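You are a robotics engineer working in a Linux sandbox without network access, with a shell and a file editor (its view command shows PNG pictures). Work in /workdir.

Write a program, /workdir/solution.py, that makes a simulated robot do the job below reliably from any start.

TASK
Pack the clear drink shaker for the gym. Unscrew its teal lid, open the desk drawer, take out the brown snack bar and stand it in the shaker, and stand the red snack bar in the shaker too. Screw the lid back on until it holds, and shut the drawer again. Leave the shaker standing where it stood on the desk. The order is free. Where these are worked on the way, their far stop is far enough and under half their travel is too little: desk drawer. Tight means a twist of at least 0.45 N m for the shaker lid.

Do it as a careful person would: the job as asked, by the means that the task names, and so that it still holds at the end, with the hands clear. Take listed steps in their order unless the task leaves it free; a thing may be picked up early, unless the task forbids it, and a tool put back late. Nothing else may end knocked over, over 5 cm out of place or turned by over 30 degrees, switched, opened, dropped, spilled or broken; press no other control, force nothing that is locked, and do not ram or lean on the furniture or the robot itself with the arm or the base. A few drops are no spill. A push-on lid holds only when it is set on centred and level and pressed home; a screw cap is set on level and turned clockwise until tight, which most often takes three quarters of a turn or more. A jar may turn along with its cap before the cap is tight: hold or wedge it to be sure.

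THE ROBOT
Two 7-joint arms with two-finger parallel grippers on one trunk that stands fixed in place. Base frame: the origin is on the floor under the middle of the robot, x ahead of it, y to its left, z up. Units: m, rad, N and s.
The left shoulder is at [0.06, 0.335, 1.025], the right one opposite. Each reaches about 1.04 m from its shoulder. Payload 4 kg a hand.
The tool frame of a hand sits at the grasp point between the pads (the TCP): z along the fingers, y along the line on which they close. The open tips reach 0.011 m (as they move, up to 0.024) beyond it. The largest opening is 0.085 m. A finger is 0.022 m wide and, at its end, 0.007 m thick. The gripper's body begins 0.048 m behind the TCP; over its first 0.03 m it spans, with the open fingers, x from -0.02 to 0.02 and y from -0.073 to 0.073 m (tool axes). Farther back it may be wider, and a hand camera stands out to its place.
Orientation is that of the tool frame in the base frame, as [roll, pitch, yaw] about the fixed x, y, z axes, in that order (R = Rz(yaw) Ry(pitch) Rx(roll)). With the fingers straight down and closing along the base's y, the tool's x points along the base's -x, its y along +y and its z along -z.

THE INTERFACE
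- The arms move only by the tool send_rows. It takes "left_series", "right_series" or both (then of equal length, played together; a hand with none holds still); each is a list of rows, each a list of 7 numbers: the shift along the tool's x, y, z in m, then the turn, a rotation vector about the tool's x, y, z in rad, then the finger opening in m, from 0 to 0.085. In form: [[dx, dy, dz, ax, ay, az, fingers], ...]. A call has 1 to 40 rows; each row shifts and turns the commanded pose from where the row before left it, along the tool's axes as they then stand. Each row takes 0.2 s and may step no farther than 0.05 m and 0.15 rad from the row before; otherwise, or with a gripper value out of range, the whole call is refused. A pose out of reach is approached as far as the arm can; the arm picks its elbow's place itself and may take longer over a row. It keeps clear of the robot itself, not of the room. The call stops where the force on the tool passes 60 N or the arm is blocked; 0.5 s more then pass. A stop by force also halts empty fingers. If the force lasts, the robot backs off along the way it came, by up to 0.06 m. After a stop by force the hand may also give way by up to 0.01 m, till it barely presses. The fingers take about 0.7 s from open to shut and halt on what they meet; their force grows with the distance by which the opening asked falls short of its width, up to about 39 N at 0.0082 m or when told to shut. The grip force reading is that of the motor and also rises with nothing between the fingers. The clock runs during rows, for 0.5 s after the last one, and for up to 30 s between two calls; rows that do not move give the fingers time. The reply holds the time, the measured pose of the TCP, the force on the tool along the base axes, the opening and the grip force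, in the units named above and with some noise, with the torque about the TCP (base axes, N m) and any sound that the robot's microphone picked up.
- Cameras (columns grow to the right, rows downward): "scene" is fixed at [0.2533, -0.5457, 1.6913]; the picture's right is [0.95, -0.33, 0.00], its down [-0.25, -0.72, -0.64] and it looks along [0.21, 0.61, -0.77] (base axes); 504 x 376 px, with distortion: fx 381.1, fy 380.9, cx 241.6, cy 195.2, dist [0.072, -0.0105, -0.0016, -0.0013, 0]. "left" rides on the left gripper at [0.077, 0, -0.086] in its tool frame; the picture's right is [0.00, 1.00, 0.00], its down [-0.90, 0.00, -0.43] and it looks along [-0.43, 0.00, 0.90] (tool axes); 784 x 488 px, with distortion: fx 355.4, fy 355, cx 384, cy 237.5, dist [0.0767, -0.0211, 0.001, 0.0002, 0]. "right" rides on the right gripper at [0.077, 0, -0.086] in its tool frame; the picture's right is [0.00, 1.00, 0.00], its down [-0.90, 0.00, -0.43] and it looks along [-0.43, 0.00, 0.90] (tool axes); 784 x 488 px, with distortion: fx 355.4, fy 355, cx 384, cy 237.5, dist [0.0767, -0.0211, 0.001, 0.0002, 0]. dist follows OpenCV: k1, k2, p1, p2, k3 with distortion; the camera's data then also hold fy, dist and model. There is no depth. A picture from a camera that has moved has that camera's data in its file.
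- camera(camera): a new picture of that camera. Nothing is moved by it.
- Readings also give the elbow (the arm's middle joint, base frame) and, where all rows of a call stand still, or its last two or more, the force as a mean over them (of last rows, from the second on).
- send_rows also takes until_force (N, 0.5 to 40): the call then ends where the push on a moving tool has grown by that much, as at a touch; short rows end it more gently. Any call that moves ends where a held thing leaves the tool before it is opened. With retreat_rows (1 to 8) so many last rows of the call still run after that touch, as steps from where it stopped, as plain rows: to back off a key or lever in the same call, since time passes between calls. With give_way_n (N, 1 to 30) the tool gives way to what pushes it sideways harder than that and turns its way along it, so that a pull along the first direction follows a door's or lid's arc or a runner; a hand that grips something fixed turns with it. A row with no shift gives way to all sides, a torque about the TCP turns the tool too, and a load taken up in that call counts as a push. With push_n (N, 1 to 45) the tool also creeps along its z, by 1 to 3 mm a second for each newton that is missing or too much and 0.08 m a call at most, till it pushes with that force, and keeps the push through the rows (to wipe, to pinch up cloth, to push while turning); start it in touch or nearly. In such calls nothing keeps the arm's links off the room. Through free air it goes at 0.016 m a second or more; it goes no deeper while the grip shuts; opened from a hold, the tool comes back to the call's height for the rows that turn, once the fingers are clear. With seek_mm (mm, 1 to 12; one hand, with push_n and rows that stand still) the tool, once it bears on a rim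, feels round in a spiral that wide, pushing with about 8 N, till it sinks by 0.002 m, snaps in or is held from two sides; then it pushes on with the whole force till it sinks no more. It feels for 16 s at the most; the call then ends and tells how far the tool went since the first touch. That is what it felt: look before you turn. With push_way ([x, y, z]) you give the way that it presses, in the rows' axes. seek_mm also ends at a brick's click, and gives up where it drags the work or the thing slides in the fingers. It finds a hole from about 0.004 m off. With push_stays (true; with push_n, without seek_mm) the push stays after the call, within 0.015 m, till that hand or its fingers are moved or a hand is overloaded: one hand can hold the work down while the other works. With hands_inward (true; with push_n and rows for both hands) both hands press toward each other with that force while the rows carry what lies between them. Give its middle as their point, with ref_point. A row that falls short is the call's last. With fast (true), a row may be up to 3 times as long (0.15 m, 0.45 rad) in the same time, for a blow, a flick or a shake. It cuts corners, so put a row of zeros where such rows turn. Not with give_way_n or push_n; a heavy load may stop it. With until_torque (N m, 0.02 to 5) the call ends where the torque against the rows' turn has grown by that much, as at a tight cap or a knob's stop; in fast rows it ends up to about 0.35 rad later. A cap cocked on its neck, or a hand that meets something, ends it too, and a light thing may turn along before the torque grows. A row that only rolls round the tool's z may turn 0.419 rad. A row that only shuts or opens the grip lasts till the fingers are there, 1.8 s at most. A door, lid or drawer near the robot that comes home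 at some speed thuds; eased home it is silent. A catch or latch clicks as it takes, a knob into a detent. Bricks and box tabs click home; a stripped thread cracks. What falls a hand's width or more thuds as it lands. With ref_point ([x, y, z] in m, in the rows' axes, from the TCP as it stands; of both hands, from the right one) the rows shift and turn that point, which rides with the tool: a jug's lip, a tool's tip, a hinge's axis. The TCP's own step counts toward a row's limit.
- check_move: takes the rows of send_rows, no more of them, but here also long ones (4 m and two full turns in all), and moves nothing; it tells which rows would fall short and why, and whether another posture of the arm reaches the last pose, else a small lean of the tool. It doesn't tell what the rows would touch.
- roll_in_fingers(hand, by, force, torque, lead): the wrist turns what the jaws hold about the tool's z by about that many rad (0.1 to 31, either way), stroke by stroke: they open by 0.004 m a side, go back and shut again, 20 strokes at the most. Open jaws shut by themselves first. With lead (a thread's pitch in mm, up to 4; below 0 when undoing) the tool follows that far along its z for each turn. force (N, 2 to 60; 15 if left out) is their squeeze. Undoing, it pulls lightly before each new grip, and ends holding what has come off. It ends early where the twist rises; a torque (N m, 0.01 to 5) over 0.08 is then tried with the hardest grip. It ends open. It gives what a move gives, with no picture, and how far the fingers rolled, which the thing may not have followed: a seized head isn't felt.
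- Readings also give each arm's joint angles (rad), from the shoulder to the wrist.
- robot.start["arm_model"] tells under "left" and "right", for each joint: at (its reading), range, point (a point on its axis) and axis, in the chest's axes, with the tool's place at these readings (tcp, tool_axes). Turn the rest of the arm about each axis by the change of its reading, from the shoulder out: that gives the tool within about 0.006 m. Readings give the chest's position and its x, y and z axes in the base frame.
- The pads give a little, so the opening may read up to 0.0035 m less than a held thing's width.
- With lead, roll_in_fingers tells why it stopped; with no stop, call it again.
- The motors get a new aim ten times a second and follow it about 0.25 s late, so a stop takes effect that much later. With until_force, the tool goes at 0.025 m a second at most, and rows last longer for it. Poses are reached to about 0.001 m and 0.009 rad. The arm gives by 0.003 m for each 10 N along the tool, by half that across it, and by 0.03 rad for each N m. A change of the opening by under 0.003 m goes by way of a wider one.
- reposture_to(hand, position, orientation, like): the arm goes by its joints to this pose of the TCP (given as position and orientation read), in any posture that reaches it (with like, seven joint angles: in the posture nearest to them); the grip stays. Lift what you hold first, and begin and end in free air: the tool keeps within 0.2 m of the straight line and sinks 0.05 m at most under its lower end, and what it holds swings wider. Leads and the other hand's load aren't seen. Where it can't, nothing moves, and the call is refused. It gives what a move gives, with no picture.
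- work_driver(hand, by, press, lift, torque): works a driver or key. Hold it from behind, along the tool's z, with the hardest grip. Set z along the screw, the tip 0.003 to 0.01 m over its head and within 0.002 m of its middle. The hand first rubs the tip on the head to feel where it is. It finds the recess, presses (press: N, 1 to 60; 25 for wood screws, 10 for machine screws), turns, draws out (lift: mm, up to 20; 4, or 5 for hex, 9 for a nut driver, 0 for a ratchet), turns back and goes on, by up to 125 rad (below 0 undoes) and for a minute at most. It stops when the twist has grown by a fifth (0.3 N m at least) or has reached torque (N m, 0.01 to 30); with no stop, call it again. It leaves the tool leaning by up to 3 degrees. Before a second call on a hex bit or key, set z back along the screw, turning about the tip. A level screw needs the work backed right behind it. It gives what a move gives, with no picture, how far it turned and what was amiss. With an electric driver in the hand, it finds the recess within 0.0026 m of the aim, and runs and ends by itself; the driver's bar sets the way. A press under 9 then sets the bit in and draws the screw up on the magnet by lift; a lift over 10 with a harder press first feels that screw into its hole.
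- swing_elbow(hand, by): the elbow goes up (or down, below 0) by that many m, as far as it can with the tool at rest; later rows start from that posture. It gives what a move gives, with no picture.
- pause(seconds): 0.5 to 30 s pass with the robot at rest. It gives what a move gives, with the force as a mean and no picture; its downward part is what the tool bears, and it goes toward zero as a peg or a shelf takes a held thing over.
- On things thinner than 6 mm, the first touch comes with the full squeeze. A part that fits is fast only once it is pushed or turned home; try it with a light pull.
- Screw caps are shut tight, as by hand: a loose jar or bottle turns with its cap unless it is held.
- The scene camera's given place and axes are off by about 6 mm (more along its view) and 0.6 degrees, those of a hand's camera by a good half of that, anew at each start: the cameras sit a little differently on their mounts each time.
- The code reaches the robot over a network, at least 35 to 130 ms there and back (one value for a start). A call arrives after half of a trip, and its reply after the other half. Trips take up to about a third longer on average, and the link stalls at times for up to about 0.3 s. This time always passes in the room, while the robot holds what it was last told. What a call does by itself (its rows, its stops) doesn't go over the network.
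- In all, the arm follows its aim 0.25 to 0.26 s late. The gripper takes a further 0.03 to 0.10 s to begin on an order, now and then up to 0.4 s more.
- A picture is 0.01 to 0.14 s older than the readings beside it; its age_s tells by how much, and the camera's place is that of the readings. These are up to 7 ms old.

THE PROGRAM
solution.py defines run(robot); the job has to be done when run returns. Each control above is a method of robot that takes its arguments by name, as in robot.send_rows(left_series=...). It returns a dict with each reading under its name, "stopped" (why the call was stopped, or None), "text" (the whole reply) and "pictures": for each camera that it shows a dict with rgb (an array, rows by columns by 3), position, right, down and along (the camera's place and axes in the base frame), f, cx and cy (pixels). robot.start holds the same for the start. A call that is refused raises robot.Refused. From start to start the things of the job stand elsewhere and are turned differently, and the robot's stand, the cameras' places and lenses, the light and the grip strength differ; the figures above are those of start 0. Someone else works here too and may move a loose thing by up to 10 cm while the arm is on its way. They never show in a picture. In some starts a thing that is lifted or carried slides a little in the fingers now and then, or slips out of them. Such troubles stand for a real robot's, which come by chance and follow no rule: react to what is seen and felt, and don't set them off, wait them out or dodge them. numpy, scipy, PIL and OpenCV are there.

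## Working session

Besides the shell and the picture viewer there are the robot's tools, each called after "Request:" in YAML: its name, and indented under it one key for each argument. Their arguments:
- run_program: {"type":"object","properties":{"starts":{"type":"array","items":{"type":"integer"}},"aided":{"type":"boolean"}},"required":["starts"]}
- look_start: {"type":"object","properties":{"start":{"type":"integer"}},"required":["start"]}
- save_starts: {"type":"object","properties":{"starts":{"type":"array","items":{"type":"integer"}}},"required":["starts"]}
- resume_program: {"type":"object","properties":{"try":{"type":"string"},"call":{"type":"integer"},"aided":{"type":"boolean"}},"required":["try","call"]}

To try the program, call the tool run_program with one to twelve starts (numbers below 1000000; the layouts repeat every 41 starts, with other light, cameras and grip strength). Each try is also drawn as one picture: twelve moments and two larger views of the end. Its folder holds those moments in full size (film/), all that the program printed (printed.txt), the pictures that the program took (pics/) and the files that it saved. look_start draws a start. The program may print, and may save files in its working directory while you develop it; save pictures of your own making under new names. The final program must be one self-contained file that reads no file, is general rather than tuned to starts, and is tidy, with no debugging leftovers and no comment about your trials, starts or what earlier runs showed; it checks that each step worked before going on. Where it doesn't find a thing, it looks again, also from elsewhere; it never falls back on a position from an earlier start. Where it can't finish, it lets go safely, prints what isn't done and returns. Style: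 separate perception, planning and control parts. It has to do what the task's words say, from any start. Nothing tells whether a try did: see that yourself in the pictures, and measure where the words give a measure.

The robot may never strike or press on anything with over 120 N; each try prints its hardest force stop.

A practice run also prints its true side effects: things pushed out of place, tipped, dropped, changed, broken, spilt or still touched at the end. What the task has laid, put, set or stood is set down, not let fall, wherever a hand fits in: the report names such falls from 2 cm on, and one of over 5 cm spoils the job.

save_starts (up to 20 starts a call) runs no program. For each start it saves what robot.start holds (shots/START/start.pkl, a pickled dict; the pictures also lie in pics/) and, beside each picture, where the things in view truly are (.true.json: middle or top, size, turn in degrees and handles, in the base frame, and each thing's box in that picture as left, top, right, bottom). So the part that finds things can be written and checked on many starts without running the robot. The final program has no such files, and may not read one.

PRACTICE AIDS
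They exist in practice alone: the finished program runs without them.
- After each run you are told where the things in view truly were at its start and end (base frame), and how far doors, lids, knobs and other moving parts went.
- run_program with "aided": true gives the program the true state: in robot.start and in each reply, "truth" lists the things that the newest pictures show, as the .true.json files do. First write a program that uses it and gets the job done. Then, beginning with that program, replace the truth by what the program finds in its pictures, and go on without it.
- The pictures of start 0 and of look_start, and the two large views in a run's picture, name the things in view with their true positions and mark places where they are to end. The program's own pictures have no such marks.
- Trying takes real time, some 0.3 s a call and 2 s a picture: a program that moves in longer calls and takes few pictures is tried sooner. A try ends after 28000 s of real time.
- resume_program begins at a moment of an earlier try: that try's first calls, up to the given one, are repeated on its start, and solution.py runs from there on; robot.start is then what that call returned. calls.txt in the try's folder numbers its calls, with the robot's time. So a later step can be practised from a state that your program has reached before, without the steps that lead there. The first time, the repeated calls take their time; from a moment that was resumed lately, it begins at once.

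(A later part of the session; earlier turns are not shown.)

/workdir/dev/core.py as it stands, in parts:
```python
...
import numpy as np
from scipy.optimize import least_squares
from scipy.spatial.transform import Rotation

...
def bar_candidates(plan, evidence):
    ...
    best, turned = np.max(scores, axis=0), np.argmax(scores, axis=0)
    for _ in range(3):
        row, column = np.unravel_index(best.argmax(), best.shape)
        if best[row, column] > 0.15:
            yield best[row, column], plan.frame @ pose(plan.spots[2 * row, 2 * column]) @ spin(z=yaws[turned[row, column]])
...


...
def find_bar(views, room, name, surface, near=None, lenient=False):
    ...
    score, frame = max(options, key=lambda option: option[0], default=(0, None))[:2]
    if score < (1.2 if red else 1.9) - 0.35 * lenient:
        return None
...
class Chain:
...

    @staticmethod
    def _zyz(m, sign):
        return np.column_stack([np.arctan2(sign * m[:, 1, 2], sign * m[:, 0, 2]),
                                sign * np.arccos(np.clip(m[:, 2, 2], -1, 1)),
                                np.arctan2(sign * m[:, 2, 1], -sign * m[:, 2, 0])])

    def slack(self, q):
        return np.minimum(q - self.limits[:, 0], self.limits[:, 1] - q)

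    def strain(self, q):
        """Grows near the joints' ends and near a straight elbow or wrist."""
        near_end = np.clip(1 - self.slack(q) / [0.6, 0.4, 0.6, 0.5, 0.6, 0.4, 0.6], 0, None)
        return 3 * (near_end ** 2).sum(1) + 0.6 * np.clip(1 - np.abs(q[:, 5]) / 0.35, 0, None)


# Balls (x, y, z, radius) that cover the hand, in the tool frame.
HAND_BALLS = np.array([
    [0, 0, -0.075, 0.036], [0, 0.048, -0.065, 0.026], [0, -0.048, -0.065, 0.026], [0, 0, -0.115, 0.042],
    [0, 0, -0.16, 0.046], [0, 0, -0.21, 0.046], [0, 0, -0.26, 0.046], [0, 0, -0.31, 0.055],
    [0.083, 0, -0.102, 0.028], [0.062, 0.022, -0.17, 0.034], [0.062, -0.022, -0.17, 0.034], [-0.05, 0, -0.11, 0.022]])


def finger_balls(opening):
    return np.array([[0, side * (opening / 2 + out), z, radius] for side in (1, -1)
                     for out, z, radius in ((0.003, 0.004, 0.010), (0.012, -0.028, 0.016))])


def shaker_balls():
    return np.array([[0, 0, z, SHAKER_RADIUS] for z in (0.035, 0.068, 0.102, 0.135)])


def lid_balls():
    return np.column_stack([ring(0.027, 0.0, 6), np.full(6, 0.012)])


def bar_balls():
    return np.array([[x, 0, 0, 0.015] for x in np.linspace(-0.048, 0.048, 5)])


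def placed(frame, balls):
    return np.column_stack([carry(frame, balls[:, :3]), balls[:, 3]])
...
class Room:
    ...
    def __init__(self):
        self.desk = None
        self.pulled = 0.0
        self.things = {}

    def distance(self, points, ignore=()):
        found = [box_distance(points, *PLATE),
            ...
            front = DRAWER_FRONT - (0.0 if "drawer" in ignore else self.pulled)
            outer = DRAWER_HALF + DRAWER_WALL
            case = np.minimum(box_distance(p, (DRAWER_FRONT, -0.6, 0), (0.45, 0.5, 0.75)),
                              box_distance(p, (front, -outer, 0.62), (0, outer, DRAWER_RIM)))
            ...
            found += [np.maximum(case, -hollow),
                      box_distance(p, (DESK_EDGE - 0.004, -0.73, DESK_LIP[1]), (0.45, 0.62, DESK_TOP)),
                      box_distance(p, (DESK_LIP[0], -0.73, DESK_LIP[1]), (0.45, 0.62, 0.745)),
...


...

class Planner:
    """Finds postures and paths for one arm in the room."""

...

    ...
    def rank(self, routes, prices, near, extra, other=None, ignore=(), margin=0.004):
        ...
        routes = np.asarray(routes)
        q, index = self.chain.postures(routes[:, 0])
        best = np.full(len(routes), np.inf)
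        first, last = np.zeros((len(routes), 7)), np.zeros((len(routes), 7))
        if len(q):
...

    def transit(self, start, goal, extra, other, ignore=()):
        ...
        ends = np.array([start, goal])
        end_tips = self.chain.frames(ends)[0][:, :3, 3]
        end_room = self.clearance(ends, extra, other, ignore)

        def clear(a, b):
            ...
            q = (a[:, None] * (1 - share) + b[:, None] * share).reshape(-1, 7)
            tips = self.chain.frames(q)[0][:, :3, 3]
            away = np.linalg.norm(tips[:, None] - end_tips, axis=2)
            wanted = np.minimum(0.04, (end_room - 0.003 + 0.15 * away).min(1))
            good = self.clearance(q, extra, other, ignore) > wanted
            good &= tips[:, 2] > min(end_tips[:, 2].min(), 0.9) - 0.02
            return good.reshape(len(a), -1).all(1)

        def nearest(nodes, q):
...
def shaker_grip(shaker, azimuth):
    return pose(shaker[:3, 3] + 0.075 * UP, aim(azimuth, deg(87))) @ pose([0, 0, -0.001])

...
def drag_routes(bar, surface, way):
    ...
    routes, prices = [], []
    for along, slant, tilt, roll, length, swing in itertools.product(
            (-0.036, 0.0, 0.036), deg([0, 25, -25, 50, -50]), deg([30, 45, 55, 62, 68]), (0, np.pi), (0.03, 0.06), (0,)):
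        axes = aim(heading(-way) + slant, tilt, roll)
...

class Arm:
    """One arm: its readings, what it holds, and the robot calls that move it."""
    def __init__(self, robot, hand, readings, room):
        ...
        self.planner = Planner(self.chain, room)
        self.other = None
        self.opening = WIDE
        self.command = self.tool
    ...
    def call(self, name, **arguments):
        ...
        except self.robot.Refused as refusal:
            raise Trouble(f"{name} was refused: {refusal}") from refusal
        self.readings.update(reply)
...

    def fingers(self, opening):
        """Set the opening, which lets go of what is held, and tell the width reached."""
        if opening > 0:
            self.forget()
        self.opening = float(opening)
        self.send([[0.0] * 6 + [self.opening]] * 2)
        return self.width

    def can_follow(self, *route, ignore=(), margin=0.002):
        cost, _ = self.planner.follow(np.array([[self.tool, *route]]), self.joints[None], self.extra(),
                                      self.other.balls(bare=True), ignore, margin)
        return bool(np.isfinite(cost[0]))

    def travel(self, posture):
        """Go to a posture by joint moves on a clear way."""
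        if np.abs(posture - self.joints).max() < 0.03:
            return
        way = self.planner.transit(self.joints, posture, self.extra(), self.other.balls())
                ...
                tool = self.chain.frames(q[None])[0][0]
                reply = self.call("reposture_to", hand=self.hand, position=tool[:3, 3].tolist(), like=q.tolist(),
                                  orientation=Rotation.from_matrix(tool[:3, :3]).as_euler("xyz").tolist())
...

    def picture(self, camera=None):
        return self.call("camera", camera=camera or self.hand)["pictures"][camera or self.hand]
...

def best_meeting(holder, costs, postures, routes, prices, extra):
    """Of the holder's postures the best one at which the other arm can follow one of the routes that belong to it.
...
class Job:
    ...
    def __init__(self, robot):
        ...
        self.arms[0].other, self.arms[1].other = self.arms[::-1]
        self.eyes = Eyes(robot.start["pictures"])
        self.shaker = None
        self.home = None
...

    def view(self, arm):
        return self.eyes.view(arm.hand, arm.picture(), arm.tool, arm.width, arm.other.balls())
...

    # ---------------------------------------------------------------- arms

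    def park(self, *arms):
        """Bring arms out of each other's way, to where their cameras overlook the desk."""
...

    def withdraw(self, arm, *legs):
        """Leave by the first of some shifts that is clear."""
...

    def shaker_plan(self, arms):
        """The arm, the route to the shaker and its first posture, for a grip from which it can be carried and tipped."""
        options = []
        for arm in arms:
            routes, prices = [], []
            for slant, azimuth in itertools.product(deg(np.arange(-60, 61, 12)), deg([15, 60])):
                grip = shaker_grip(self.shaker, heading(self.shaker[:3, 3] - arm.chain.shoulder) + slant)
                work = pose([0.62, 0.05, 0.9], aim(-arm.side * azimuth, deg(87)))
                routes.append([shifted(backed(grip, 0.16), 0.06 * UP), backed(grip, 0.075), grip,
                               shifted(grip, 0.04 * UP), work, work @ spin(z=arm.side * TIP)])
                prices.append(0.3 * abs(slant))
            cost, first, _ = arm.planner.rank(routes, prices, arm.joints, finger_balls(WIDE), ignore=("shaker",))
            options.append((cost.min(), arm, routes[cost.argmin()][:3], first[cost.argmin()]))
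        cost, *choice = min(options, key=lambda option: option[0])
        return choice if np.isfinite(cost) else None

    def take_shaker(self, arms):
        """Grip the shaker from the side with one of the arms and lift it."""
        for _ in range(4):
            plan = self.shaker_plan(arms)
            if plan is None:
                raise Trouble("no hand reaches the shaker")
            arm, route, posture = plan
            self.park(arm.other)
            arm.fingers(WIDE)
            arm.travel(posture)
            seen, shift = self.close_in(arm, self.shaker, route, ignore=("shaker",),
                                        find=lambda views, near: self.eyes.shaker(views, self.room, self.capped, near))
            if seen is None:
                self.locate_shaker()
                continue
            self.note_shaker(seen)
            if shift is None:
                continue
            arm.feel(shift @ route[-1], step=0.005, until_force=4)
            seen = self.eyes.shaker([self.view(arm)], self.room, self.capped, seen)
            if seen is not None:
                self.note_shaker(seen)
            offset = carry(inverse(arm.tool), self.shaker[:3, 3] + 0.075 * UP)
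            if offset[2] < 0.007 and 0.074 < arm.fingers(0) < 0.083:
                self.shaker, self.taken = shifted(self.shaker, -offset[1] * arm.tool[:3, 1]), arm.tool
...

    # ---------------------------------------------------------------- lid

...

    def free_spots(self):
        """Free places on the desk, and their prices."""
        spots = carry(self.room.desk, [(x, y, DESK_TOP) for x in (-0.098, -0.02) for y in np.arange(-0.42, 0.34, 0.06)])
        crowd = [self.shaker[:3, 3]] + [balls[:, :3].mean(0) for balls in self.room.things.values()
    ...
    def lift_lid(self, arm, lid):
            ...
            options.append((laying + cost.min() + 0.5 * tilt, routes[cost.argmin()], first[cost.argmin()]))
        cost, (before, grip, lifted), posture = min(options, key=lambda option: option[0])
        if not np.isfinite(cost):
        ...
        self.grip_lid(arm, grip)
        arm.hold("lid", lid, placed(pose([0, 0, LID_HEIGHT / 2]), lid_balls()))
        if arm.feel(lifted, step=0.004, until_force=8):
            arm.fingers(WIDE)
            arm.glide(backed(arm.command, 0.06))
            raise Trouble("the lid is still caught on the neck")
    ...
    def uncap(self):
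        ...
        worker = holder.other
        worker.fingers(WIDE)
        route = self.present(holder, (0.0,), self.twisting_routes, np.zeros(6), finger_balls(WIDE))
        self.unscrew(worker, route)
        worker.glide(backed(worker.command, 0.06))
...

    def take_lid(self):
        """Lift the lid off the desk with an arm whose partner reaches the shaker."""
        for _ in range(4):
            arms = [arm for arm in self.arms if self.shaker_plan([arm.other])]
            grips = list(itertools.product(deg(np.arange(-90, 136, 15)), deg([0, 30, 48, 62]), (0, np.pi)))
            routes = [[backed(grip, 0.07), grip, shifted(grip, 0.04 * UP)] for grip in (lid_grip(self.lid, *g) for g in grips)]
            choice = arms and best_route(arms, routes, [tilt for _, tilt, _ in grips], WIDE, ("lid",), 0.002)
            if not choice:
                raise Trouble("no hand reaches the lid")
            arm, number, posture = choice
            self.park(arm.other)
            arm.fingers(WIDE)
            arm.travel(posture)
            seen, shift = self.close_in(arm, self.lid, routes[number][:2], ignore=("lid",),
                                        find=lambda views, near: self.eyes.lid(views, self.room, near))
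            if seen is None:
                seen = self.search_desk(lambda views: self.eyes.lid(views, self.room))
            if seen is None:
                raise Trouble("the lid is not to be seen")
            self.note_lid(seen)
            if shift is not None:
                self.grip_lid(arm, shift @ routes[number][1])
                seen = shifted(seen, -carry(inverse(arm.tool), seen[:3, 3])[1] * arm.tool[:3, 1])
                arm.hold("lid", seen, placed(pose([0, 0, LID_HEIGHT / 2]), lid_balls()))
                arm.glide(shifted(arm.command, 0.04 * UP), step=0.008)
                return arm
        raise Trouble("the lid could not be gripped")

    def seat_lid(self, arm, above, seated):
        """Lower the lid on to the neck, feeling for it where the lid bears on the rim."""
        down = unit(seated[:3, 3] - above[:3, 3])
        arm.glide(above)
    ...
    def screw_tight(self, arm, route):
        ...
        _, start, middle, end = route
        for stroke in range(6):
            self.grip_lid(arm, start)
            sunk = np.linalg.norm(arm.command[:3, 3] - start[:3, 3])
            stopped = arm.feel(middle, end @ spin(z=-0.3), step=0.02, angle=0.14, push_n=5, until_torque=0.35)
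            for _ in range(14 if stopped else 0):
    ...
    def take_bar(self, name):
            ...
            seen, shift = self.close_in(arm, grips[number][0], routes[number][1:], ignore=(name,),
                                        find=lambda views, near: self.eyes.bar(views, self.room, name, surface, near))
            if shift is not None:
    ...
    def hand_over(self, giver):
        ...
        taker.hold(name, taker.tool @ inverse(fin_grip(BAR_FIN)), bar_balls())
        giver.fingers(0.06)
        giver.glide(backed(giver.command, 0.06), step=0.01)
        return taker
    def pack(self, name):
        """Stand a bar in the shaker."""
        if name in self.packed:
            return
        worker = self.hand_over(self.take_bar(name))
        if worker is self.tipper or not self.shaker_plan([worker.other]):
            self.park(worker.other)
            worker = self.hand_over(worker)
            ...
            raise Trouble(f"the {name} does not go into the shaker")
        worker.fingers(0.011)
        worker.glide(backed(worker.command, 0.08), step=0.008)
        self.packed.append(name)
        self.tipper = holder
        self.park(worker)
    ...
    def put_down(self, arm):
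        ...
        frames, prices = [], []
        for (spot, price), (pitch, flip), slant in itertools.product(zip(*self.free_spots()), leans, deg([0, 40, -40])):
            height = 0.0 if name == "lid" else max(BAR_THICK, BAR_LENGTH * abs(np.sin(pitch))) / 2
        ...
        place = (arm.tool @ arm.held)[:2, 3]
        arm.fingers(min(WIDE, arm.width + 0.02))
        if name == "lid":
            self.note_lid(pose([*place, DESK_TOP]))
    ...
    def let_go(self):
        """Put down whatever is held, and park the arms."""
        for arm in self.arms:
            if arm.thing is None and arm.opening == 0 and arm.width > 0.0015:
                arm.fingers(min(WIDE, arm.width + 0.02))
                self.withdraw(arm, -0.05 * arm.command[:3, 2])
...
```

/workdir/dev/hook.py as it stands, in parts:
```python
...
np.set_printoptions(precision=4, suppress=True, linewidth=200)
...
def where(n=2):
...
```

```bash
cd /workdir && cp -r src src_bak1 && python - <<'E'
def sub(s,a,b,n=1):
    assert s.count(a)>=1,(a,s.count(a))
    assert n==0 or s.count(a)==n,(a,s.count(a))
    return s.replace(a,b)
def between(s,a,b,new):
    i=s.index(a); j=s.index(b,i); return s[:i]+new+s[j:]

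s=open('src/a_head.py').read()
s=sub(s,"from scipy.optimize import least_squares\n","")
open('src/a_head.py','w').write(s)

s=open('src/b_see.py').read()
s=sub(s,"if score < (1.2 if red else 1.9) - 0.35 * lenient:","if score < (1.2 if red else 2.0) - 0.4 * lenient:")
open('src/b_see.py','w').write(s)

s=open('src/c_plan.py').read()
s=sub(s,'''        self.pulled = 0.0
        self.things = {}
''','''        self.pulled = 0.0
        self.things = {}
        self.surveyed = False
''')
s=sub(s,"box_distance(p, (DESK_EDGE - 0.004, -0.73, DESK_LIP[1]), (0.45, 0.62, DESK_TOP)),",
 "box_distance(p, (DESK_EDGE - 0.004, -0.73, DESK_LIP[1]), (0.45, 0.62, top)),")
s=sub(s,'''            outer = DRAWER_HALF + DRAWER_WALL
            case''','''            outer, top = DRAWER_HALF + DRAWER_WALL, DESK_TOP if self.surveyed else DESK_TOP + LID_TOP
            case''')
s=sub(s,'''        q, index = self.chain.postures(routes[:, 0])
''','''        q, index = self.chain.postures(routes[:, 0])
        q, index = (values[routes[index, 0, 2, 2] < FINGER_RISE] for values in (q, index))
''')
s=sub(s,'''            tips = self.chain.frames(q)[0][:, :3, 3]
            away''','''            tools = self.chain.frames(q)[0]
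            tips = tools[:, :3, 3]
            away''')
s=sub(s,'''            good &= tips[:, 2] > min(end_tips[:, 2].min(), 0.9) - 0.02
''','''            good &= tips[:, 2] > min(end_tips[:, 2].min(), 0.9) - 0.02
            good &= tools[:, 2, 2] < max(FINGER_RISE, end_tools[:, 2, 2].max() + 0.01)
''')
s=sub(s,'''        end_tips = self.chain.frames(ends)[0][:, :3, 3]
''','''        end_tools = self.chain.frames(ends)[0]
        end_tips = end_tools[:, :3, 3]
''')
s=sub(s,'''class Planner:''','''# A joint move cannot end with the fingers pointing up by more than this.
FINGER_RISE = 0.04


class Planner:''')
s=sub(s,'''    for along, slant, tilt, roll, length, swing in itertools.product(''','''    for along, slant, tilt, roll, length in itertools.product(''')
s=sub(s,"(0, np.pi), (0.03, 0.06), (0,)):","(0, np.pi), (0.03, 0.06)):")
s=sub(s,"pose(shaker[:3, 3] + 0.075 * UP, aim","pose(shaker[:3, 3] + SHAKER_WAIST * UP, aim")
open('src/c_plan.py','w').write(s)

s=open('src/d_ctrl.py').read()
s=sub(s,'''        self.other = None
''','''        self.eye = Eye()
        self.other = None
''')
s=between(s,"    def fingers(","    def can_follow",'''    def fingers(self, opening):
        """Set the opening of the empty hand, and tell the width reached."""
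        if self.thing is not None:
            raise Trouble(f"the {self.hand} hand still holds the {self.thing}")
        self.opening = float(opening)
        self.send([[0.0] * 6 + [self.opening]] * 2)
        return self.width

    def spread(self, opening=WIDE):
        if self.opening != opening:
            self.fingers(opening)

    def release(self, opening=WIDE):
        self.forget()
        self.fingers(opening)

''')
s=between(s,"                reply = self.call(\"reposture_to\"","    def picture",'''                try:
                    stopped = self.call("reposture_to", hand=self.hand, position=tool[:3, 3].tolist(), like=q.tolist(),
                                        orientation=Rotation.from_matrix(tool[:3, :3]).as_euler("xyz").tolist())["stopped"]
                except Declined:
                    if not self.can_follow(tool):
                        raise
                    stopped = self.feel(tool, step=0.02)
                self.command = tool
                if stopped or gap(self.tool, tool)[0] > 0.02:
                    self.command = self.tool
                    raise Trouble(f"the {self.hand} arm was stopped on its way")

''')
s=sub(s,'''            raise Trouble(f"{name} was refused''','''            raise Declined(f"{name} was refused''')
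s=sub(s,'''class Arm:''','''class Declined(Trouble):
    """The robot has refused a call."""


class Arm:''')
s+='''
    def view(self):
        return self.eye.view(self.picture(), self.tool, self.width)
'''
open('src/d_ctrl.py','w').write(s)

s=open('src/e_job.py').read()
s=sub(s,'''        self.eyes = Eyes(robot.start["pictures"])
''','''        for arm in self.arms:
            arm.eye.calibrate(robot.start["pictures"][arm.hand], arm.tool)
''')
s=between(s,"    def view(self, arm)","    # ---------------------------------------------------------------- arms",'''    @staticmethod
    def view(arm):
        """What an arm's camera sees past the robot and its load."""
        view = arm.view()
        view.hide_balls(np.vstack([arm.other.balls(), placed(arm.tool, arm.load)]))
        return view

    def scene_view(self):
        view = View(self.arms[0].picture("scene"))
        view.hide_balls(np.vstack([arm.balls() for arm in self.arms]))
        return view

    def overview(self):
        self.park(*self.arms)
        free = [arm for arm in self.arms if arm.thing is None]
        for arm in free:
            arm.spread()
        return [self.view(arm) for arm in free]

    def view_from(self, target, slopes, distances):
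        """A view of a point from the free hand that gets there best, or None."""
        free = [arm for arm in self.arms if arm.thing is None]
        turns = deg([0, 20, -20, 45, -45])
        routes = viewpoints(target, heading(self.room.desk[:3, 0]) + turns, deg(slopes), distances)
        prices = np.repeat(np.abs(turns), len(routes) // len(turns))
        choice = free and best_route(free, routes, prices, WIDE, margin=0.03)
        if not choice:
            return None
        arm, _, posture = choice
        self.park(arm.other)
        arm.travel(posture)
        arm.spread()
        return self.view(arm)

    def desk_views(self, near=None):
        """Lists of views of the desk's top, each taken when asked for: from afar first, then from nearer."""
        yield self.overview()
        spots = list(carry(self.room.desk, [(0.02, side, DESK_TOP) for side in (-0.05, 0.22, -0.32)]))
        for spot in spots if near is None else [near[:3, 3], *spots]:
            view = self.view_from(spot, (45, 60), (0.36, 0.46))
            yield [view] if view else []
        self.park(*self.arms)
        yield [self.scene_view()]

    def drawer_views(self):
        """Lists of views into the drawer, each taken when asked for: from above, and under the desk's edge."""
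        for side, (depth, slopes) in itertools.product((-0.13, 0.13), ((-0.26, (55, 65)), (-0.15, (28, 34)))):
            view = self.view_from(carry(self.room.desk, [depth, side, DRAWER_FLOOR]), slopes, (0.33, 0.4))
            yield [view] if view else []

    def search_desk(self, name, find, near=None):
        for views in filter(None, self.desk_views(near)):
            found = find(views)
            if found is not None:
                return found
        raise Trouble(f"the {name} is not to be seen")

    def note_shaker(self, frame):
        self.shaker, self.room.things["shaker"] = frame, placed(frame, shaker_balls())

    def note_lid(self, frame):
        self.lid, self.room.things["lid"] = frame, placed(frame, lid_balls())

    def note_bar(self, name, frame):
        self.bars[name], self.room.things[name] = frame, placed(frame, bar_balls())

    def locate_shaker(self):
        self.note_shaker(self.search_desk(
            "shaker", lambda views: find_shaker(views, self.room.desk, self.capped, self.shaker), self.shaker))
        self.room.surveyed = True

    def locate_lid(self):
        self.note_lid(self.search_desk("lid", lambda views: find_lid(views, self.room.desk), self.lid))

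    def locate_bar(self, name):
        """Look for a bar where it is expected and then elsewhere; a doubtful sight counts only when all else fails."""
        places = [(self.desk_views(), DESK_TOP), (self.drawer_views(), DRAWER_FLOOR)][:1 + (self.room.pulled > 0.1)]
        in_drawer = self.bars[name][2, 3] < DRAWER_RIM if name in self.bars else name == "brown bar"
        seen = []
        for sights, surface in places[::-1] if in_drawer else places:
            seen.append(([], surface))
            for views in sights:
                seen[-1][0].extend(views)
                found = find_bar(views, self.room, name, surface)
                if found is not None:
                    return self.note_bar(name, found)
        for views, surface in seen:
            found = find_bar(views, self.room, name, surface, lenient=True)
            if found is not None:
                return self.note_bar(name, found)
        raise Trouble(f"the {name} is not to be seen")

    def survey(self):
        """Find the desk and the things that stand on it."""
        views = self.overview()
        self.room.desk = find_desk(views)
        for azimuth in deg([0, 70]):
            if self.room.desk is None:
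                self.park(*self.arms, azimuth=azimuth)
                views += [self.scene_view(), *map(self.view, self.arms)]
                self.room.desk = find_desk(views)
        if self.room.desk is None:
            raise Trouble("the desk is not to be seen")
        self.locate_shaker()
        self.locate_bar("red bar")

    def watch_shaker(self, holder):
        """See how the shaker now sits in the hand that holds it, and whether its lid is on."""
        seen, capped = shaker_in_fingers(holder.view(), holder.tool @ holder.held, held=True)
        if seen is not None:
            offset = carry(inverse(holder.tool), carry(seen, SHAKER_WAIST * UP))
            holder.hold("shaker", shifted(seen, -offset[1] * holder.tool[:3, 1]), shaker_balls())
            self.capped = capped

    def close_in(self, arm, thing, route, find, ignore=()):
        """Follow a route to its last pose but one, shifting it with the thing till two looks in a row agree.

        Gives the thing's frame and the shift; the shift is None where the thing calls for a new plan.
        """
        shift, seen = np.eye(4), thing
        for look in range(len(route) + 3):
            stop = route[min(look, len(route) - 2)]
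            arm.glide(shift @ stop)
            before, seen = seen, find([self.view(arm)], seen)
            if seen is None:
                return None, None
            shift = seen @ inverse(thing)
            length, swing = gap(thing, seen)
            if length > 0.03 or swing > 0.25 or not arm.can_follow(
                    shift @ stop, shift @ route[-1], ignore=ignore, margin=-0.002):
                return seen, None
            length, swing = gap(before, seen)
            if look >= max(1, len(route) - 2) and length < 0.005 and swing < 0.06:
                break
        arm.glide(shift @ route[-2])
        return seen, shift

''')
s=between(s,"    def park(","    def withdraw",'''    @staticmethod
    def park(*arms, azimuth=deg(35)):
        """Bring arms out of each other's way, to where their cameras overlook the desk."""
        for arm in arms:
            poses = [pose([0.42, 0.48 * arm.side, 1.18], aim(-arm.side * azimuth, tilt, np.pi)) for tilt in deg([32, 38])]
            length, swing = gap(arm.tool, poses[0])
            if length > 0.02 or swing > 0.2:
                choice = best_route([arm], np.array(poses)[:, None], (0, 0.1))
                if choice is None:
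                    raise Trouble(f"the {arm.hand} arm cannot be parked")
                arm.travel(choice[2])

    @staticmethod
''')
s=sub(s,"def withdraw(self, arm, *legs)","def withdraw(arm, *legs)")
s=between(s,"    def shaker_plan(","    # ---------------------------------------------------------------- lid",'''    def shaker_plan(self, arms):
        """The arm, the route to the shaker and its first posture, for a grip from which it can be carried and tipped."""
        options = []
        for arm in arms:
            line = self.shaker[:3, 3] - arm.chain.shoulder
            routes, prices = [], []
            for slant, azimuth in itertools.product(deg(np.arange(-60, 61, 12)), deg([15, 60])):
                grip = shaker_grip(self.shaker, heading(line) + slant)
                work = pose([0.62, 0.05, 0.9], aim(-arm.side * azimuth, deg(87)))
                routes.append([shifted(backed(grip, 0.16), 0.06 * UP), shifted(backed(grip, 0.075), 0.012 * UP), grip,
                               *lifted(grip), work, work @ spin(z=arm.side * TIP)])
                prices.append(0.3 * abs(slant) + 15 * max(0.0, np.linalg.norm(line) - 0.92))
            cost, first, _ = arm.planner.rank(routes, prices, arm.joints, finger_balls(WIDE), ignore=("shaker",))
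            options.append((cost.min(), arm, routes[cost.argmin()][:3], first[cost.argmin()]))
        cost, *choice = min(options, key=lambda option: option[0])
        return choice if np.isfinite(cost) else None

    def take_shaker(self, arms):
        """Grip the shaker from the side with one of the arms and lift it."""
        for _ in range(5):
            plan = self.shaker_plan(arms)
            if plan is None:
                raise Trouble("no hand reaches the shaker")
            arm, route, posture = plan
            self.park(arm.other)
            arm.spread()
            arm.travel(posture)
            seen, shift = self.close_in(arm, self.shaker, route, ignore=("shaker",),
                                        find=lambda views, near: find_shaker(views, self.room.desk, self.capped, near))
            if seen is not None:
                self.note_shaker(seen)
            if shift is not None and self.grip_shaker(arm, shift @ route[-1]):
                return arm
            self.withdraw(arm, 0.02 * UP - 0.05 * arm.command[:3, 2])
            if seen is None:
                self.locate_shaker()
        raise Trouble("the shaker could not be gripped")

    def grip_shaker(self, arm, grip):
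        """Slide the fingers round the shaker, close them and lift; where that fails, back out."""
        start = arm.command
        arm.feel(grip, step=0.005, until_force=4)
        seen, _ = shaker_in_fingers(arm.view(), self.shaker, held=False)
        if seen is not None:
            self.note_shaker(pose([*seen[:2, 3], DESK_TOP]))
        offset = carry(inverse(arm.tool), carry(self.shaker, SHAKER_WAIST * UP))
        if seen is not None and 0.003 < abs(offset[2]) < 0.02:
            arm.feel(backed(arm.command, -offset[2]), step=0.005, until_force=4)
            offset = carry(inverse(arm.tool), carry(self.shaker, SHAKER_WAIST * UP))
        if abs(offset[2]) > 0.007 or not 0.074 < arm.fingers(0) < 0.083:
            arm.fingers(WIDE)
            arm.glide(start, step=0.008)
            return False
        self.shaker, self.taken = shifted(self.shaker, -offset[1] * arm.tool[:3, 1]), heading(arm.tool[:3, 2])
        self.home = self.shaker if self.home is None else self.home
        arm.hold("shaker", self.shaker, shaker_balls())
        arm.glide(*lifted(arm.command), step=0.008)
        return True

    def present(self, holder, tips, routes, prices, extra):
        """Carry the shaker to where the other hand can work on it; gives that hand's route, and brings it there."""
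        poses = work_poses(holder.side, tips)
        legs = np.array([[holder.tool, work @ spin(z=-holder.side * tip), work]
                         for work, tip in zip(poses, itertools.cycle(tips))])
        costs, ends = holder.planner.follow(legs, np.tile(holder.joints, (len(legs), 1)), holder.extra(),
                                            holder.other.balls())
        costs += [3 * over_desk(self.room.desk, work[:3, 3]) for work in poses]
        shakers = np.array(poses) @ holder.held
        number, route, posture = best_meeting(holder, costs, ends, lambda k: routes(shakers[k]), prices, extra)
        holder.glide(*legs[number, 1:], angle=0.07)
        holder.other.travel(posture)
        self.watch_shaker(holder)
        return holder.tool @ holder.held @ inverse(shakers[number]) @ route

    def return_shaker(self, arm):
        """Set the shaker down where it stood; where the arm cannot get there, where it was last taken from."""
        upright = pose(arm.command[:3, 3], aim(heading(arm.command[:3, 2]), deg(87)))
        arm.glide(upright, angle=0.07)
        self.watch_shaker(arm)
        ahead = heading(inverse(arm.held)[:3, 2])
        downs = [place @ spin(z=self.taken + slant - ahead) @ inverse(arm.held)
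                 for place in (self.home, self.shaker) for slant in deg([0, 12, -12, 24, -24])]
        down = next((down for down in downs if arm.can_follow(*lifted(down)[::-1], margin=0.0)), downs[5])
        arm.glide(*lifted(down)[::-1], angle=0.07)
        for _ in range(3):
            touched = arm.feel(shifted(down, -0.025 * UP), step=0.004, until_force=4)
            frame = arm.tool @ arm.held
            if touched and frame[2, 3] < DESK_TOP + 0.004:
                break
            self.watch_shaker(arm)
        if not touched:
            raise Trouble("the shaker found no ground")
        arm.release()
        self.note_shaker(pose([*frame[:2, 3], DESK_TOP]))
        arm.glide(backed(arm.command, 0.06), step=0.008)
        self.withdraw(arm, 0.05 * UP - 0.08 * arm.command[:3, 2], 0.05 * UP)

''')
s=sub(s,'''def best_meeting(''','''def lifted(grip):
    """The poses by which a hand lifts the shaker off the desk, drawing it back a little to spare its reach."""
    return shifted(grip, 0.015 * UP), shifted(backed(grip, 0.025), 0.04 * UP)


def best_meeting(''')
s=sub(s,"        cost, (before, grip, lifted), posture","        cost, (before, grip, raised), posture")
s=sub(s,'''        arm.hold("lid", lid, placed(pose([0, 0, LID_HEIGHT / 2]), lid_balls()))
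        if arm.feel(lifted, step=0.004, until_force=8):
            arm.fingers(WIDE)
''','''        arm.hold("lid", lid, lid_balls())
        if arm.feel(raised, step=0.004, until_force=8):
            arm.release()
''')
s=sub(s,'''        worker.fingers(WIDE)
        route = self.present''','''        worker.spread()
        route = self.present''',2)
s=between(s,"    def take_lid(","    def seat_lid",'''    def take_lid(self):
        """Lift the lid off the desk with an arm whose partner reaches the shaker."""
        if self.lid is None:
            self.locate_lid()
        for _ in range(5):
            arms = [arm for arm in self.arms if self.shaker_plan([arm.other])]
            ways = list(itertools.product(deg(np.arange(-90, 136, 15)), deg([0, 30, 48, 62]), (0, np.pi)))
            grips = [lid_grip(self.lid, *way) for way in ways]
            routes = [[backed(grip, 0.07), grip, shifted(grip, 0.04 * UP)] for grip in grips]
            choice = arms and best_route(arms, routes, [tilt for _, tilt, _ in ways], WIDE, ("lid",), 0.002)
            if not choice:
                raise Trouble("no hand reaches the lid")
            arm, number, posture = choice
            self.park(arm.other)
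            arm.spread()
            arm.travel(posture)
            seen, shift = self.close_in(arm, self.lid, routes[number][:2], ignore=("lid",),
                                        find=lambda views, near: find_lid(views, self.room.desk, near))
            if seen is None:
                self.locate_lid()
                continue
            self.note_lid(seen)
            if shift is not None:
                self.grip_lid(arm, shift @ grips[number])
                self.lid, offset = None, carry(inverse(arm.tool), seen[:3, 3])
                arm.hold("lid", shifted(seen, -offset[1] * arm.tool[:3, 1]), lid_balls())
                arm.glide(shifted(arm.command, 0.04 * UP), step=0.008)
                return arm
        raise Trouble("the lid could not be gripped")

''')
s=sub(s,'''        for stroke in range(6):
            self.grip_lid(arm, start)
            sunk = np.linalg.norm(arm.command[:3, 3] - start[:3, 3])
''','''        for _ in range(6):
            self.grip_lid(arm, start)
''')
s=sub(s,'''        worker.fingers(WIDE)
        self.capped = True
''','''        worker.release()
        self.capped = True
''')
s=sub(s,"find=lambda views, near: self.eyes.bar(views, self.room, name, surface, near))","find=lambda views, near: find_bar(views, self.room, name, surface, near, True))")
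s=sub(s,'''        giver.fingers(0.06)
''','''        giver.release(0.06)
''')
s=sub(s,'''        if name in self.packed:
            return
''','''        if name in self.packed:
            return
        if self.capped:
            raise Trouble("the shaker is shut")
''')
s=sub(s,'''        worker.fingers(0.011)
        worker.glide(backed(worker.command, 0.08), step=0.008)
        self.packed.append(name)
''','''        worker.release(0.011)
        self.packed.append(name)
        worker.glide(backed(worker.command, 0.08), step=0.008)
''')
s=sub(s,"        arm.fingers(min(WIDE, arm.width + 0.02))\n        if name ==","        arm.release(min(WIDE, arm.width + 0.02))\n        if name ==")
s=sub(s,"for (spot, price), (pitch, flip), slant in itertools.product(zip(*self.free_spots()), leans,","spots = zip(*self.free_spots((-0.098, -0.02) if name == \"lid\" else (-0.05, 0.0)))\n        for (spot, price), (pitch, flip), slant in itertools.product(spots, leans,")
s=sub(s,"def free_spots(self):","def free_spots(self, depths=(-0.098, -0.02)):")
s=sub(s,"for x in (-0.098, -0.02) for y in","for x in depths for y in")
s=sub(s,"        for _ in range(3):\n            try:\n                step(","        for _ in range(5):\n            try:\n                step(")
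open('src/e_job.py','w').write(s)

s=open('src/c_plan.py').read()
s=sub(s,"ring(0.027, 0.0, 6)","ring(0.027, LID_HEIGHT / 2, 6)")
open('src/c_plan.py','w').write(s)

s=open('dev/hook.py').read()
i=s.index("    if step.__name__=='uncap':"); j=s.index("    pass; print('==")
s=s[:i]+s[j:]
s=sub(s,"not in('run','attempt','view','__init__')","not in('run','attempt','view','__init__','park')")
s=sub(s,"VERBOSE=False; STOP=True",'''def tget(name,near):
    c=[t for t in LAST['truth'] or [] if t['name']==name]
    return min(c,key=lambda t:np.linalg.norm(np.subtract(t['centre'],near)),default=None)
def spied(fn,name,key,h):
    def f(*a,**k):
        out=fn(*a,**k); F=out[0] if isinstance(out,tuple) else out; info=LOG.get(key)
        if key=='bar': info=sorted([o[0] for o in info])[::-1][:2]
        t=F is not None and name and tget(name,F[:3,3]); e=''
        if t:
            E=carry(F,[0,0,h])-t['centre']; e=mm(E)
            if key=='bar': e=mm(E@F[:3,:3])+' %.0f deg'%np.degrees(wrap(heading(F[:3,0])-deg(t['yaw']),np.pi))
            if np.linalg.norm(E)>(.006 if 'close_in' in where() or key=='held' else .025): e+=' ERR'
        print(LAST['n'],'  see',fn.__name__,where(),'None' if F is None else e or mm(F[:3,3]),np.round(info,2),out[1] if isinstance(out,tuple) else '')
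        return out
    return f
find_shaker=spied(find_shaker,'drink shaker','shaker',.084); shaker_in_fingers=spied(shaker_in_fingers,'drink shaker','held',.084)
find_lid=spied(find_lid,'shaker lid','lid',.0085); find_bar=spied(find_bar,'snack bar','bar',0); find_desk=spied(find_desk,None,'desk',0)
VERBOSE=False; STOP=False''')
s=sub(s,"LAST={'truth':None,","LAST={'reply':{},'truth':None,")
open('dev/hook.py','w').write(s)
E
./build; python -m pyflakes dev/core.py 2>&1 | head; grep -n "eyes\|fingers(WIDE)" src/e_job.py | head -30
```

```text
python3.13: No module named pyflakes
345:            arm.fingers(WIDE)
404:            arm.fingers(WIDE)
419:            arm.fingers(WIDE)
531:            arm.fingers(WIDE)
```

Request:
run_program:
  starts: [45,83]
  aided: true

```text
start 45: the program ran to its end; ended at 1447 s after 670 calls; force stops 0; side effects: none; picture: runs/023_start45/film.png
truly, at the start (base frame, m): drink shaker middle [0.74, 0.103, 0.864], turned -136.0 degrees; desk drawer middle [0.803, 0.179, 0.661], slid to 0.0 (shut 0.0, open 0.3); snack bar middle [0.716, 0.271, 0.79], turned 51.0 degrees
truly, at the end (base frame, m): drink shaker middle [0.736, 0.093, 0.864], turned -138.0 degrees; desk drawer middle [0.8, 0.176, 0.661], slid to 0.0043 (shut 0.0, open 0.3); snack bar middle [0.734, 0.104, 0.844], turned -79.0 degrees; snack bar middle [0.739, 0.083, 0.843], turned 100.0 degrees; shaker lid middle [0.522, 0.342, 0.79], turned 109.0 degrees
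truly, parts that move: desk drawer slides from 0 (shut) to 300 (open) mm: 0 at the start, 0 to 299.3 on the way, 4.3 at the end; laptop lid turns from 0 (shut) to 125 (open) degrees: -0 at the start, -0 to -0 on the way, -0 at the end

start 83: the program ran to its end; ended at 3760 s after 1690 calls; force stops 0; side effects: none; picture: runs/023_start83/film.png
truly, at the start (base frame, m): drink shaker middle [0.995, -0.027, 0.864], turned -72.0 degrees; desk drawer middle [0.895, -0.241, 0.661], slid to 0.0 (shut 0.0, open 0.3); snack bar middle [0.859, -0.173, 0.79], turned 100.0 degrees
truly, at the end (base frame, m): drink shaker middle [0.996, -0.025, 0.864], turned -65.0 degrees; desk drawer middle [0.895, -0.241, 0.661], slid to 0.0 (shut 0.0, open 0.3); snack bar middle [0.841, -0.394, 0.79], turned 11.0 degrees; snack bar middle [0.995, -0.025, 0.839], turned -113.0 degrees
truly, parts that move: desk drawer slides from 0 (shut) to 300 (open) mm: 0 at the start, 0 to 300 on the way, 0 at the end; laptop lid turns from 0 (shut) to 125 (open) degrees: -0 at the start, -0 to -0 on the way, -0 at the end; desk lamp switch slides from 0 (shut) to 4 (open) mm: -0 at the start, -0 to -0 on the way, -0 at the end
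```

```bash
cd /workdir && grep -E "^==|Trouble|see|SLID|MOVED|!!|held|Not done" runs/023_start45/log.txt | cut -c1-170 | head -90
```

```text
== survey call 0 t 0.0
12   see find_desk survey (791.8 183.0 0.0) 1.05 
14   see find_shaker locate_shaker/search_desk (-0.7 -2.5 0.0) [0.85 0.84 0.  ] 
16   see find_bar survey/locate_bar (-5.8 -0.4 0.5) 5 deg [2.09 2.04] 
== open_drawer call 16 t 34.2
Trouble: the fingers missed the drawer.
== uncap call 51 t 117.4
60   see find_shaker take_shaker/close_in (1.1 1.9 0.0) [ 0.94  0.92 -0.  ] 
62   see find_shaker take_shaker/close_in (-0.5 -0.1 0.0) [1.   0.79 0.  ] 
65   see shaker_in_fingers take_shaker/grip_shaker (-0.4 2.8 -0.0) [1.   0.37] True
68    held r shaker (-0.0 0.6 -0.6) tilt 0 take_shaker/grip_shaker F [-0.7 -0.6 -1.4] [-0.3  0.6  0.4]
72   see shaker_in_fingers present/watch_shaker (0.2 0.8 -0.2) [1.   0.35] True
73    held r shaker (0.2 0.3 -0.8) tilt 0 uncap/unscrew F [-0.2  0.5 -0.2] [0.  0.8 0.1]
91    held l lid (-1.5 -0.8 0.0) tilt 0 uncap/lift_lid F [0.  0.  0.4] [-0.1  0.4 -1.5]
92    SLID l lid (-0.5 0.0 -3.0) tilt 20 uncap/let_go F [ 0.4  1.1 -0.4] [-0.3  0.4 -1.2]
95   see shaker_in_fingers return_shaker/watch_shaker (-0.3 0.3 0.3) [1.   0.41] False
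96    held r shaker (-5.0 -0.0 -3.5) tilt 1 let_go/return_shaker F [ 0.4  0.7 -1.1] [ 0.7 -0.2  0.5]
98   see shaker_in_fingers return_shaker/watch_shaker (-0.1 3.9 -0.7) [1.   0.33] False
99    held r shaker (0.5 0.1 -3.3) tilt 1 let_go/return_shaker F [-0.6 -0.7  1. ] [-0.3  0.1  0.9]
== pack red bar call 111 t 253.5
113   see find_bar take_bar/locate_bar (-6.5 -0.9 0.5) 0 deg [2.1  1.99] 
118   see find_bar take_bar/close_in (-2.0 1.4 0.5) 0 deg [3.31 2.01] 
120   see find_bar take_bar/close_in (-1.6 1.7 0.5) 0 deg [3.31 1.97] 
124    held l red bar (2.8 0.2 0.6) tilt 0 take_bar/lift_bar F [-0.3  1.1 -0.4] [ 0.4 -0.2  0.2]
143    held r red bar (-0.8 0.8 -0.9) tilt 49 pack/hand_over F [ 0.2 -0.2  0.1] [ 0.1  0.2 -0.3]
148    SLID r red bar (2.8 1.0 0.9) tilt 90 pack F [0.  0.4 0. ] [1.4 0.7 0.4]
156   see find_shaker take_shaker/close_in (0.8 0.9 0.0) [ 0.78  0.5  -0.  ] 
158   see find_shaker take_shaker/close_in (-6.7 -2.1 0.0) ERR [0.98 0.51 0.  ] 
160   see find_shaker take_shaker/close_in (-0.1 0.4 0.0) [ 0.88  0.49 -0.  ] 
162   see find_shaker take_shaker/close_in (-9.2 -2.6 0.0) ERR [0.93 0.48 0.  ] 
164   see find_shaker take_shaker/close_in (-0.4 0.3 0.0) [ 0.96  0.58 -0.  ] 
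166   see find_shaker take_shaker/close_in (-8.7 -2.7 0.0) ERR [0.95 0.53 0.  ] 
169   see shaker_in_fingers take_shaker/grip_shaker (-0.5 0.4 -0.7) [1.   0.77] False
172    held l shaker (0.3 0.0 1.6) tilt 0 take_shaker/grip_shaker F [ 0.4  0.2 -1.4] [-0.2 -0.2 -0.9]
175    SLID r red bar (6.6 0.7 2.5) tilt 32 pack/present F [0.  0.6 0. ] [-0.2  0.3 -1.3]
176   see shaker_in_fingers present/watch_shaker (-0.3 1.8 -1.0) [1.   0.53] False
177    held l shaker (1.9 0.0 0.6) tilt 58 pack F [-0.1  0.9 -0.2] [ 0.4 -0.2 -0.7]
185   see shaker_in_fingers return_shaker/watch_shaker (-0.8 0.2 -1.0) [1.   0.65] False
186    held l shaker (1.2 0.1 0.8) tilt 1 pack/return_shaker F [-0.6  0.4 -1.4] [-0.2  0.  -0.3]
== pack brown bar call 190 t 399.1
198   see find_bar take_bar/locate_bar (11.4 1.9 0.5) 1 deg [2.88 1.21] 
205   see find_bar take_bar/close_in (-9.1 -1.9 0.5) 1 deg ERR [2.96 1.81] 
207   see find_bar take_bar/close_in (-9.2 -1.8 0.5) 1 deg ERR [2.84 1.32] 
211    held r brown bar (-9.9 0.3 -0.2) tilt 0 take_bar/lift_bar F [-0.4  0.9  0.3] [-0.9  0.5 -0.4]
   !! from right [ 0.25  1.18  0.4   1.03  2.24 -1.05 -0.41] to [ 0.24  1.17  0.37  1.04  2.26 -1.04 -0.41] other 0.557 room 0.049 z [0.73 0.73 0.73] xy [ 0.72 -0.15]
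212 !! pack/hand_over the brown bar left the right hand | stopped (right hand): the held thing left the tool; the commanded pose is now the measured one
Trouble: the brown bar left the right hand.
219   see find_bar take_bar/locate_bar (11.0 2.2 0.5) 1 deg [2.72 1.19] 
227   see find_bar take_bar/close_in (-14.1 -2.0 0.5) 1 deg ERR [2.95 1.54] 
229   see find_bar take_bar/close_in (-14.7 -1.7 0.5) 2 deg ERR [2.95 1.25] 
233    held r brown bar (-15.0 0.4 4.2) tilt 0 take_bar/lift_bar F [ 0.  -0.3 -0.8] [-0.2  0.2  0.7]
262    held l brown bar (1.0 -1.9 -0.8) tilt 48 pack/hand_over F [-0.1  0.1  0.8] [-0.6 -0.4 -0.2]
280    held r brown bar (0.2 1.4 0.4) tilt 45 pack/hand_over F [0.  0.5 0.9] [-0.6  0.8  0.2]
284    SLID r brown bar (3.4 1.0 0.3) tilt 66 pack F [ 0.1 -0.4 -0.6] [-0.5  0.1 -0.4]
292   see find_shaker take_shaker/close_in (-0.7 0.7 0.0) [ 0.73  0.51 -0.  ] 
294   see find_shaker take_shaker/close_in (-1.4 0.4 0.0) [ 0.95  0.53 -0.  ] 
297   see shaker_in_fingers take_shaker/grip_shaker (-0.8 0.3 -0.8) [1.   0.73] False
299    held l shaker (0.5 0.4 1.0) tilt 0 take_shaker/grip_shaker F [-0.2 -1.  -1.6] [ 0.4 -0.2 -0.6]
304   see shaker_in_fingers present/watch_shaker (-0.4 0.8 -0.4) [1.   0.46] False
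305    held l shaker (0.7 -0.3 0.6) tilt 58 pack F [ 0.7 -0.8 -2.2] [-0.2  0.1 -1.1]
314   see shaker_in_fingers return_shaker/watch_shaker (-0.3 0.5 -0.9) [1.  0.7] False
315    held l shaker (0.8 -0.6 1.0) tilt 0 pack/return_shaker F [-0.1 -0.6 -2.1] [ 0.6 -0.3  0.5]
== cap call 319 t 653.5
326   see find_lid take_lid/close_in (-2.3 -0.5 -3.0) [1.   0.82] 
328   see find_lid take_lid/close_in (-1.8 -0.4 -1.5) [1.   0.75] 
332    held l lid (1.7 -0.5 -0.3) tilt 0 put_lid_on/take_lid F [-0.3 -0.5 -0.1] [0.2 0.  0.2]
341   see find_shaker take_shaker/close_in (0.4 0.5 0.0) [ 0.99  0.82 -0.  ] 
343   see find_shaker take_shaker/close_in (1.1 1.7 0.0) [ 0.98  0.64 -0.  ] 
346   see shaker_in_fingers take_shaker/grip_shaker (0.1 5.4 -0.8) [1.   0.29] False
349    held r shaker (-0.1 0.3 -5.1) tilt 0 take_shaker/grip_shaker F [-0.6  0.  -2.3] [ 1.4  1.  -0.1]
   !! from left [-0.79  0.04  0.04  1.54 -0.56  1.5  -1.67] to [ 0.09  0.52  0.    1.18 -0.    1.44 -0.85] other 0.092 room 0.061 z [1.18 1.11 1.04] xy [0.58 0.28]
351 !! put_lid_on/present reposture_to was refused: it found no way there; nothing moved | 
353   see shaker_in_fingers present/watch_shaker (2.1 5.3 -0.3) [1.   0.34] False
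354    held r shaker (0.1 -0.4 -4.4) tilt 0 put_lid_on/seat_lid F [ 0.2  0.5 -1.7] [-0.2 -0.1 -0.7]
Trouble: the lid does not find the neck.
   !! from left [-0.09  0.55 -0.34  1.19  0.18  1.44 -1.  ] to [-0.83  0.04  0.    1.54 -0.55  1.49 -1.68] other 0.089 room 0.060 z [1.04 1.1  1.18] xy [0.42 0.48]
358 !! let_go reposture_to was refused: it found no way there; nothing moved | 
361   see shaker_in_fingers return_shaker/watch_shaker (1.6 5.3 -0.9) [1.   0.41] False
362    held r shaker (0.4 0.2 -4.4) tilt 1 let_go/return_shaker F [ 0.5 -0.8 -2. ] [ 0.  -0.2  0.1]
   !! from left [-0.04  0.58  0.01  1.74 -0.01  0.83  1.32] to [-0.03  0.59 -0.    1.74  0.    0.81  1.38] other 0.580 room 0.059 z [0.86 0.85 0.85] xy [0.52 0.34]
372 !! let_go/put_down the lid left the left hand | stopped (left hand): the held thing left the tool; the commanded pose is now the measured one
Trouble in letting go: the lid left the left hand.
379   see find_lid locate_lid/search_desk (639.8 380.0 780.0) [0.82 0.89] 
382   see find_lid take_lid/close_in (-1.0 -0.7 -0.0) [1.   0.63] 
384   see find_lid take_lid/close_in (-0.5 -1.7 -1.5) [1.   0.72] 
388    held l lid (0.7 0.2 -0.5) tilt 180 put_lid_on/take_lid F [ 0.5  0.2 -0.2] [-0.8 -0.6 -0.1]
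393   see find_shaker take_shaker/close_in (0.4 0.8 0.0) [ 0.99  0.82 -0.  ] 
395   see find_shaker take_shaker/close_in (0.3 1.8 0.0) [ 0.98  0.62 -0.  ] 
398   see shaker_in_fingers take_shaker/grip_shaker (-0.0 7.2 -1.0) ERR [1.   0.31] False
401    held r shaker (-6.0 0.2 -7.3) tilt 1 take_shaker/grip_shaker F [ 0.1  0.4 -1.6] [0.8 0.7 0.2]
```

```bash
cd /workdir && grep -E "^==|Trouble|SLID|MOVED|!!|Not done|ERR|None" runs/023_start83/log.txt | cut -c1-170 | head -60
```

```text
== survey call 0 t 0.0
== open_drawer call 14 t 23.1
== uncap call 41 t 88.3
== pack red bar call 95 t 215.6
108    MOVED snack bar (11.0 2.0 1.0) since 107 l send_rows pack/take_bar hand at 0.05
153    SLID r red bar (2.5 1.1 3.3) tilt 148 pack/present F [-0.3  0.6 -0.7] [-0.2  0.4 -1.1]
== pack brown bar call 168 t 363.6
185   see find_bar take_bar/close_in (-8.4 -3.0 0.5) -6 deg ERR [2.46 2.02] 
206    SLID r brown bar (1.2 -0.4 2.3) tilt 48 pack/hand_over F [-0.3 -0.6 -0.4] [0.1 0.7 0.4]
239    SLID r brown bar (9.8 1.0 2.5) tilt 90 pack F [ 0.1  0.  -0.3] [ 0.3 -1.4 -0.6]
Trouble: the brown bar does not go into the shaker.
271    SLID r brown bar (13.3 1.2 2.9) tilt 90 let_go F [-0.1 -0.8 -1.4] [0.3 0.2 0.5]
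283   see find_bar take_bar/locate_bar None [1.95 1.64] 
289   see find_bar take_bar/locate_bar None [1.6  1.01] 
291   see find_bar take_bar/locate_bar None [1.88 1.08] 
294   see find_bar take_bar/locate_bar None [1.86 1.74] 
299   see find_bar take_bar/locate_bar None [1.67 1.57] 
302   see find_bar take_bar/locate_bar None [1.14 1.05] 
305   see find_bar take_bar/locate_bar None [1.37 1.12] 
309   see find_bar take_bar/locate_bar None [1.15 0.95] 
311   see find_bar take_bar/locate_bar None [1.24 1.02] 
311   see find_bar take_bar/locate_bar (-221.9 130.4 0.5) 80 deg ERR [1.95 1.88] 
319   see find_bar take_bar/close_in (231.1 -119.2 0.5) 81 deg ERR [1.6  1.31] 
321   see find_bar take_bar/close_in (232.6 -121.7 0.5) 82 deg ERR [1.76 1.36] 
331   see find_bar take_bar/locate_bar None [1.94 1.76] 
335   see find_bar take_bar/locate_bar None [1.59 1.01] 
337   see find_bar take_bar/locate_bar None [1.71 1.11] 
340   see find_bar take_bar/locate_bar None [1.81 1.74] 
344   see find_bar take_bar/locate_bar None [1.68 1.55] 
347   see find_bar take_bar/locate_bar None [1.11 1.02] 
350   see find_bar take_bar/locate_bar None [1.36 1.11] 
354   see find_bar take_bar/locate_bar None [1.13 0.94] 
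356   see find_bar take_bar/locate_bar None [1.24 0.99] 
356   see find_bar take_bar/locate_bar (-246.0 140.5 0.5) 82 deg ERR [1.94 1.81] 
364   see find_bar take_bar/close_in (245.2 -119.2 0.5) 81 deg ERR [1.73 1.5 ] 
366   see find_bar take_bar/close_in (249.5 -111.7 0.5) 79 deg ERR [1.73 1.39] 
376   see find_bar take_bar/locate_bar None [1.94 1.75] 
380   see find_bar take_bar/locate_bar None [1.61 1.04] 
382   see find_bar take_bar/locate_bar None [1.76 1.08] 
385   see find_bar take_bar/locate_bar None [1.86 1.72] 
389   see find_bar take_bar/locate_bar None [1.7 1.6] 
392   see find_bar take_bar/locate_bar None [1.12 1.03] 
395   see find_bar take_bar/locate_bar None [1.37 1.15] 
399   see find_bar take_bar/locate_bar None [1.15 0.98] 
401   see find_bar take_bar/locate_bar None [1.25 1.12] 
401   see find_bar take_bar/locate_bar (-243.6 141.5 0.5) 82 deg ERR [1.94 1.86] 
409   see find_bar take_bar/close_in None [1.56 1.4 ] 
415   see find_bar take_bar/locate_bar None [1.92 1.7 ] 
419   see find_bar take_bar/locate_bar None [1.61 1.02] 
421   see find_bar take_bar/locate_bar None [1.69 1.  ] 
424   see find_bar take_bar/locate_bar None [1.85 1.74] 
428   see find_bar take_bar/locate_bar None [1.68 1.59] 
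431   see find_bar take_bar/locate_bar None [1.13 1.01] 
434   see find_bar take_bar/locate_bar None [1.35 1.15] 
438   see find_bar take_bar/locate_bar None [1.45 1.12] 
440   see find_bar take_bar/locate_bar None [1.23 1.18] 
440   see find_bar take_bar/locate_bar (-238.4 138.7 0.5) 82 deg ERR [1.92 1.85] 
448   see find_bar take_bar/close_in (244.3 -113.0 0.5) 79 deg ERR [1.61 1.42] 
450   see find_bar take_bar/close_in (242.2 -116.1 0.5) 80 deg ERR [1.78 1.47] 
460   see find_bar take_bar/locate_bar None [1.91 1.71] 
```

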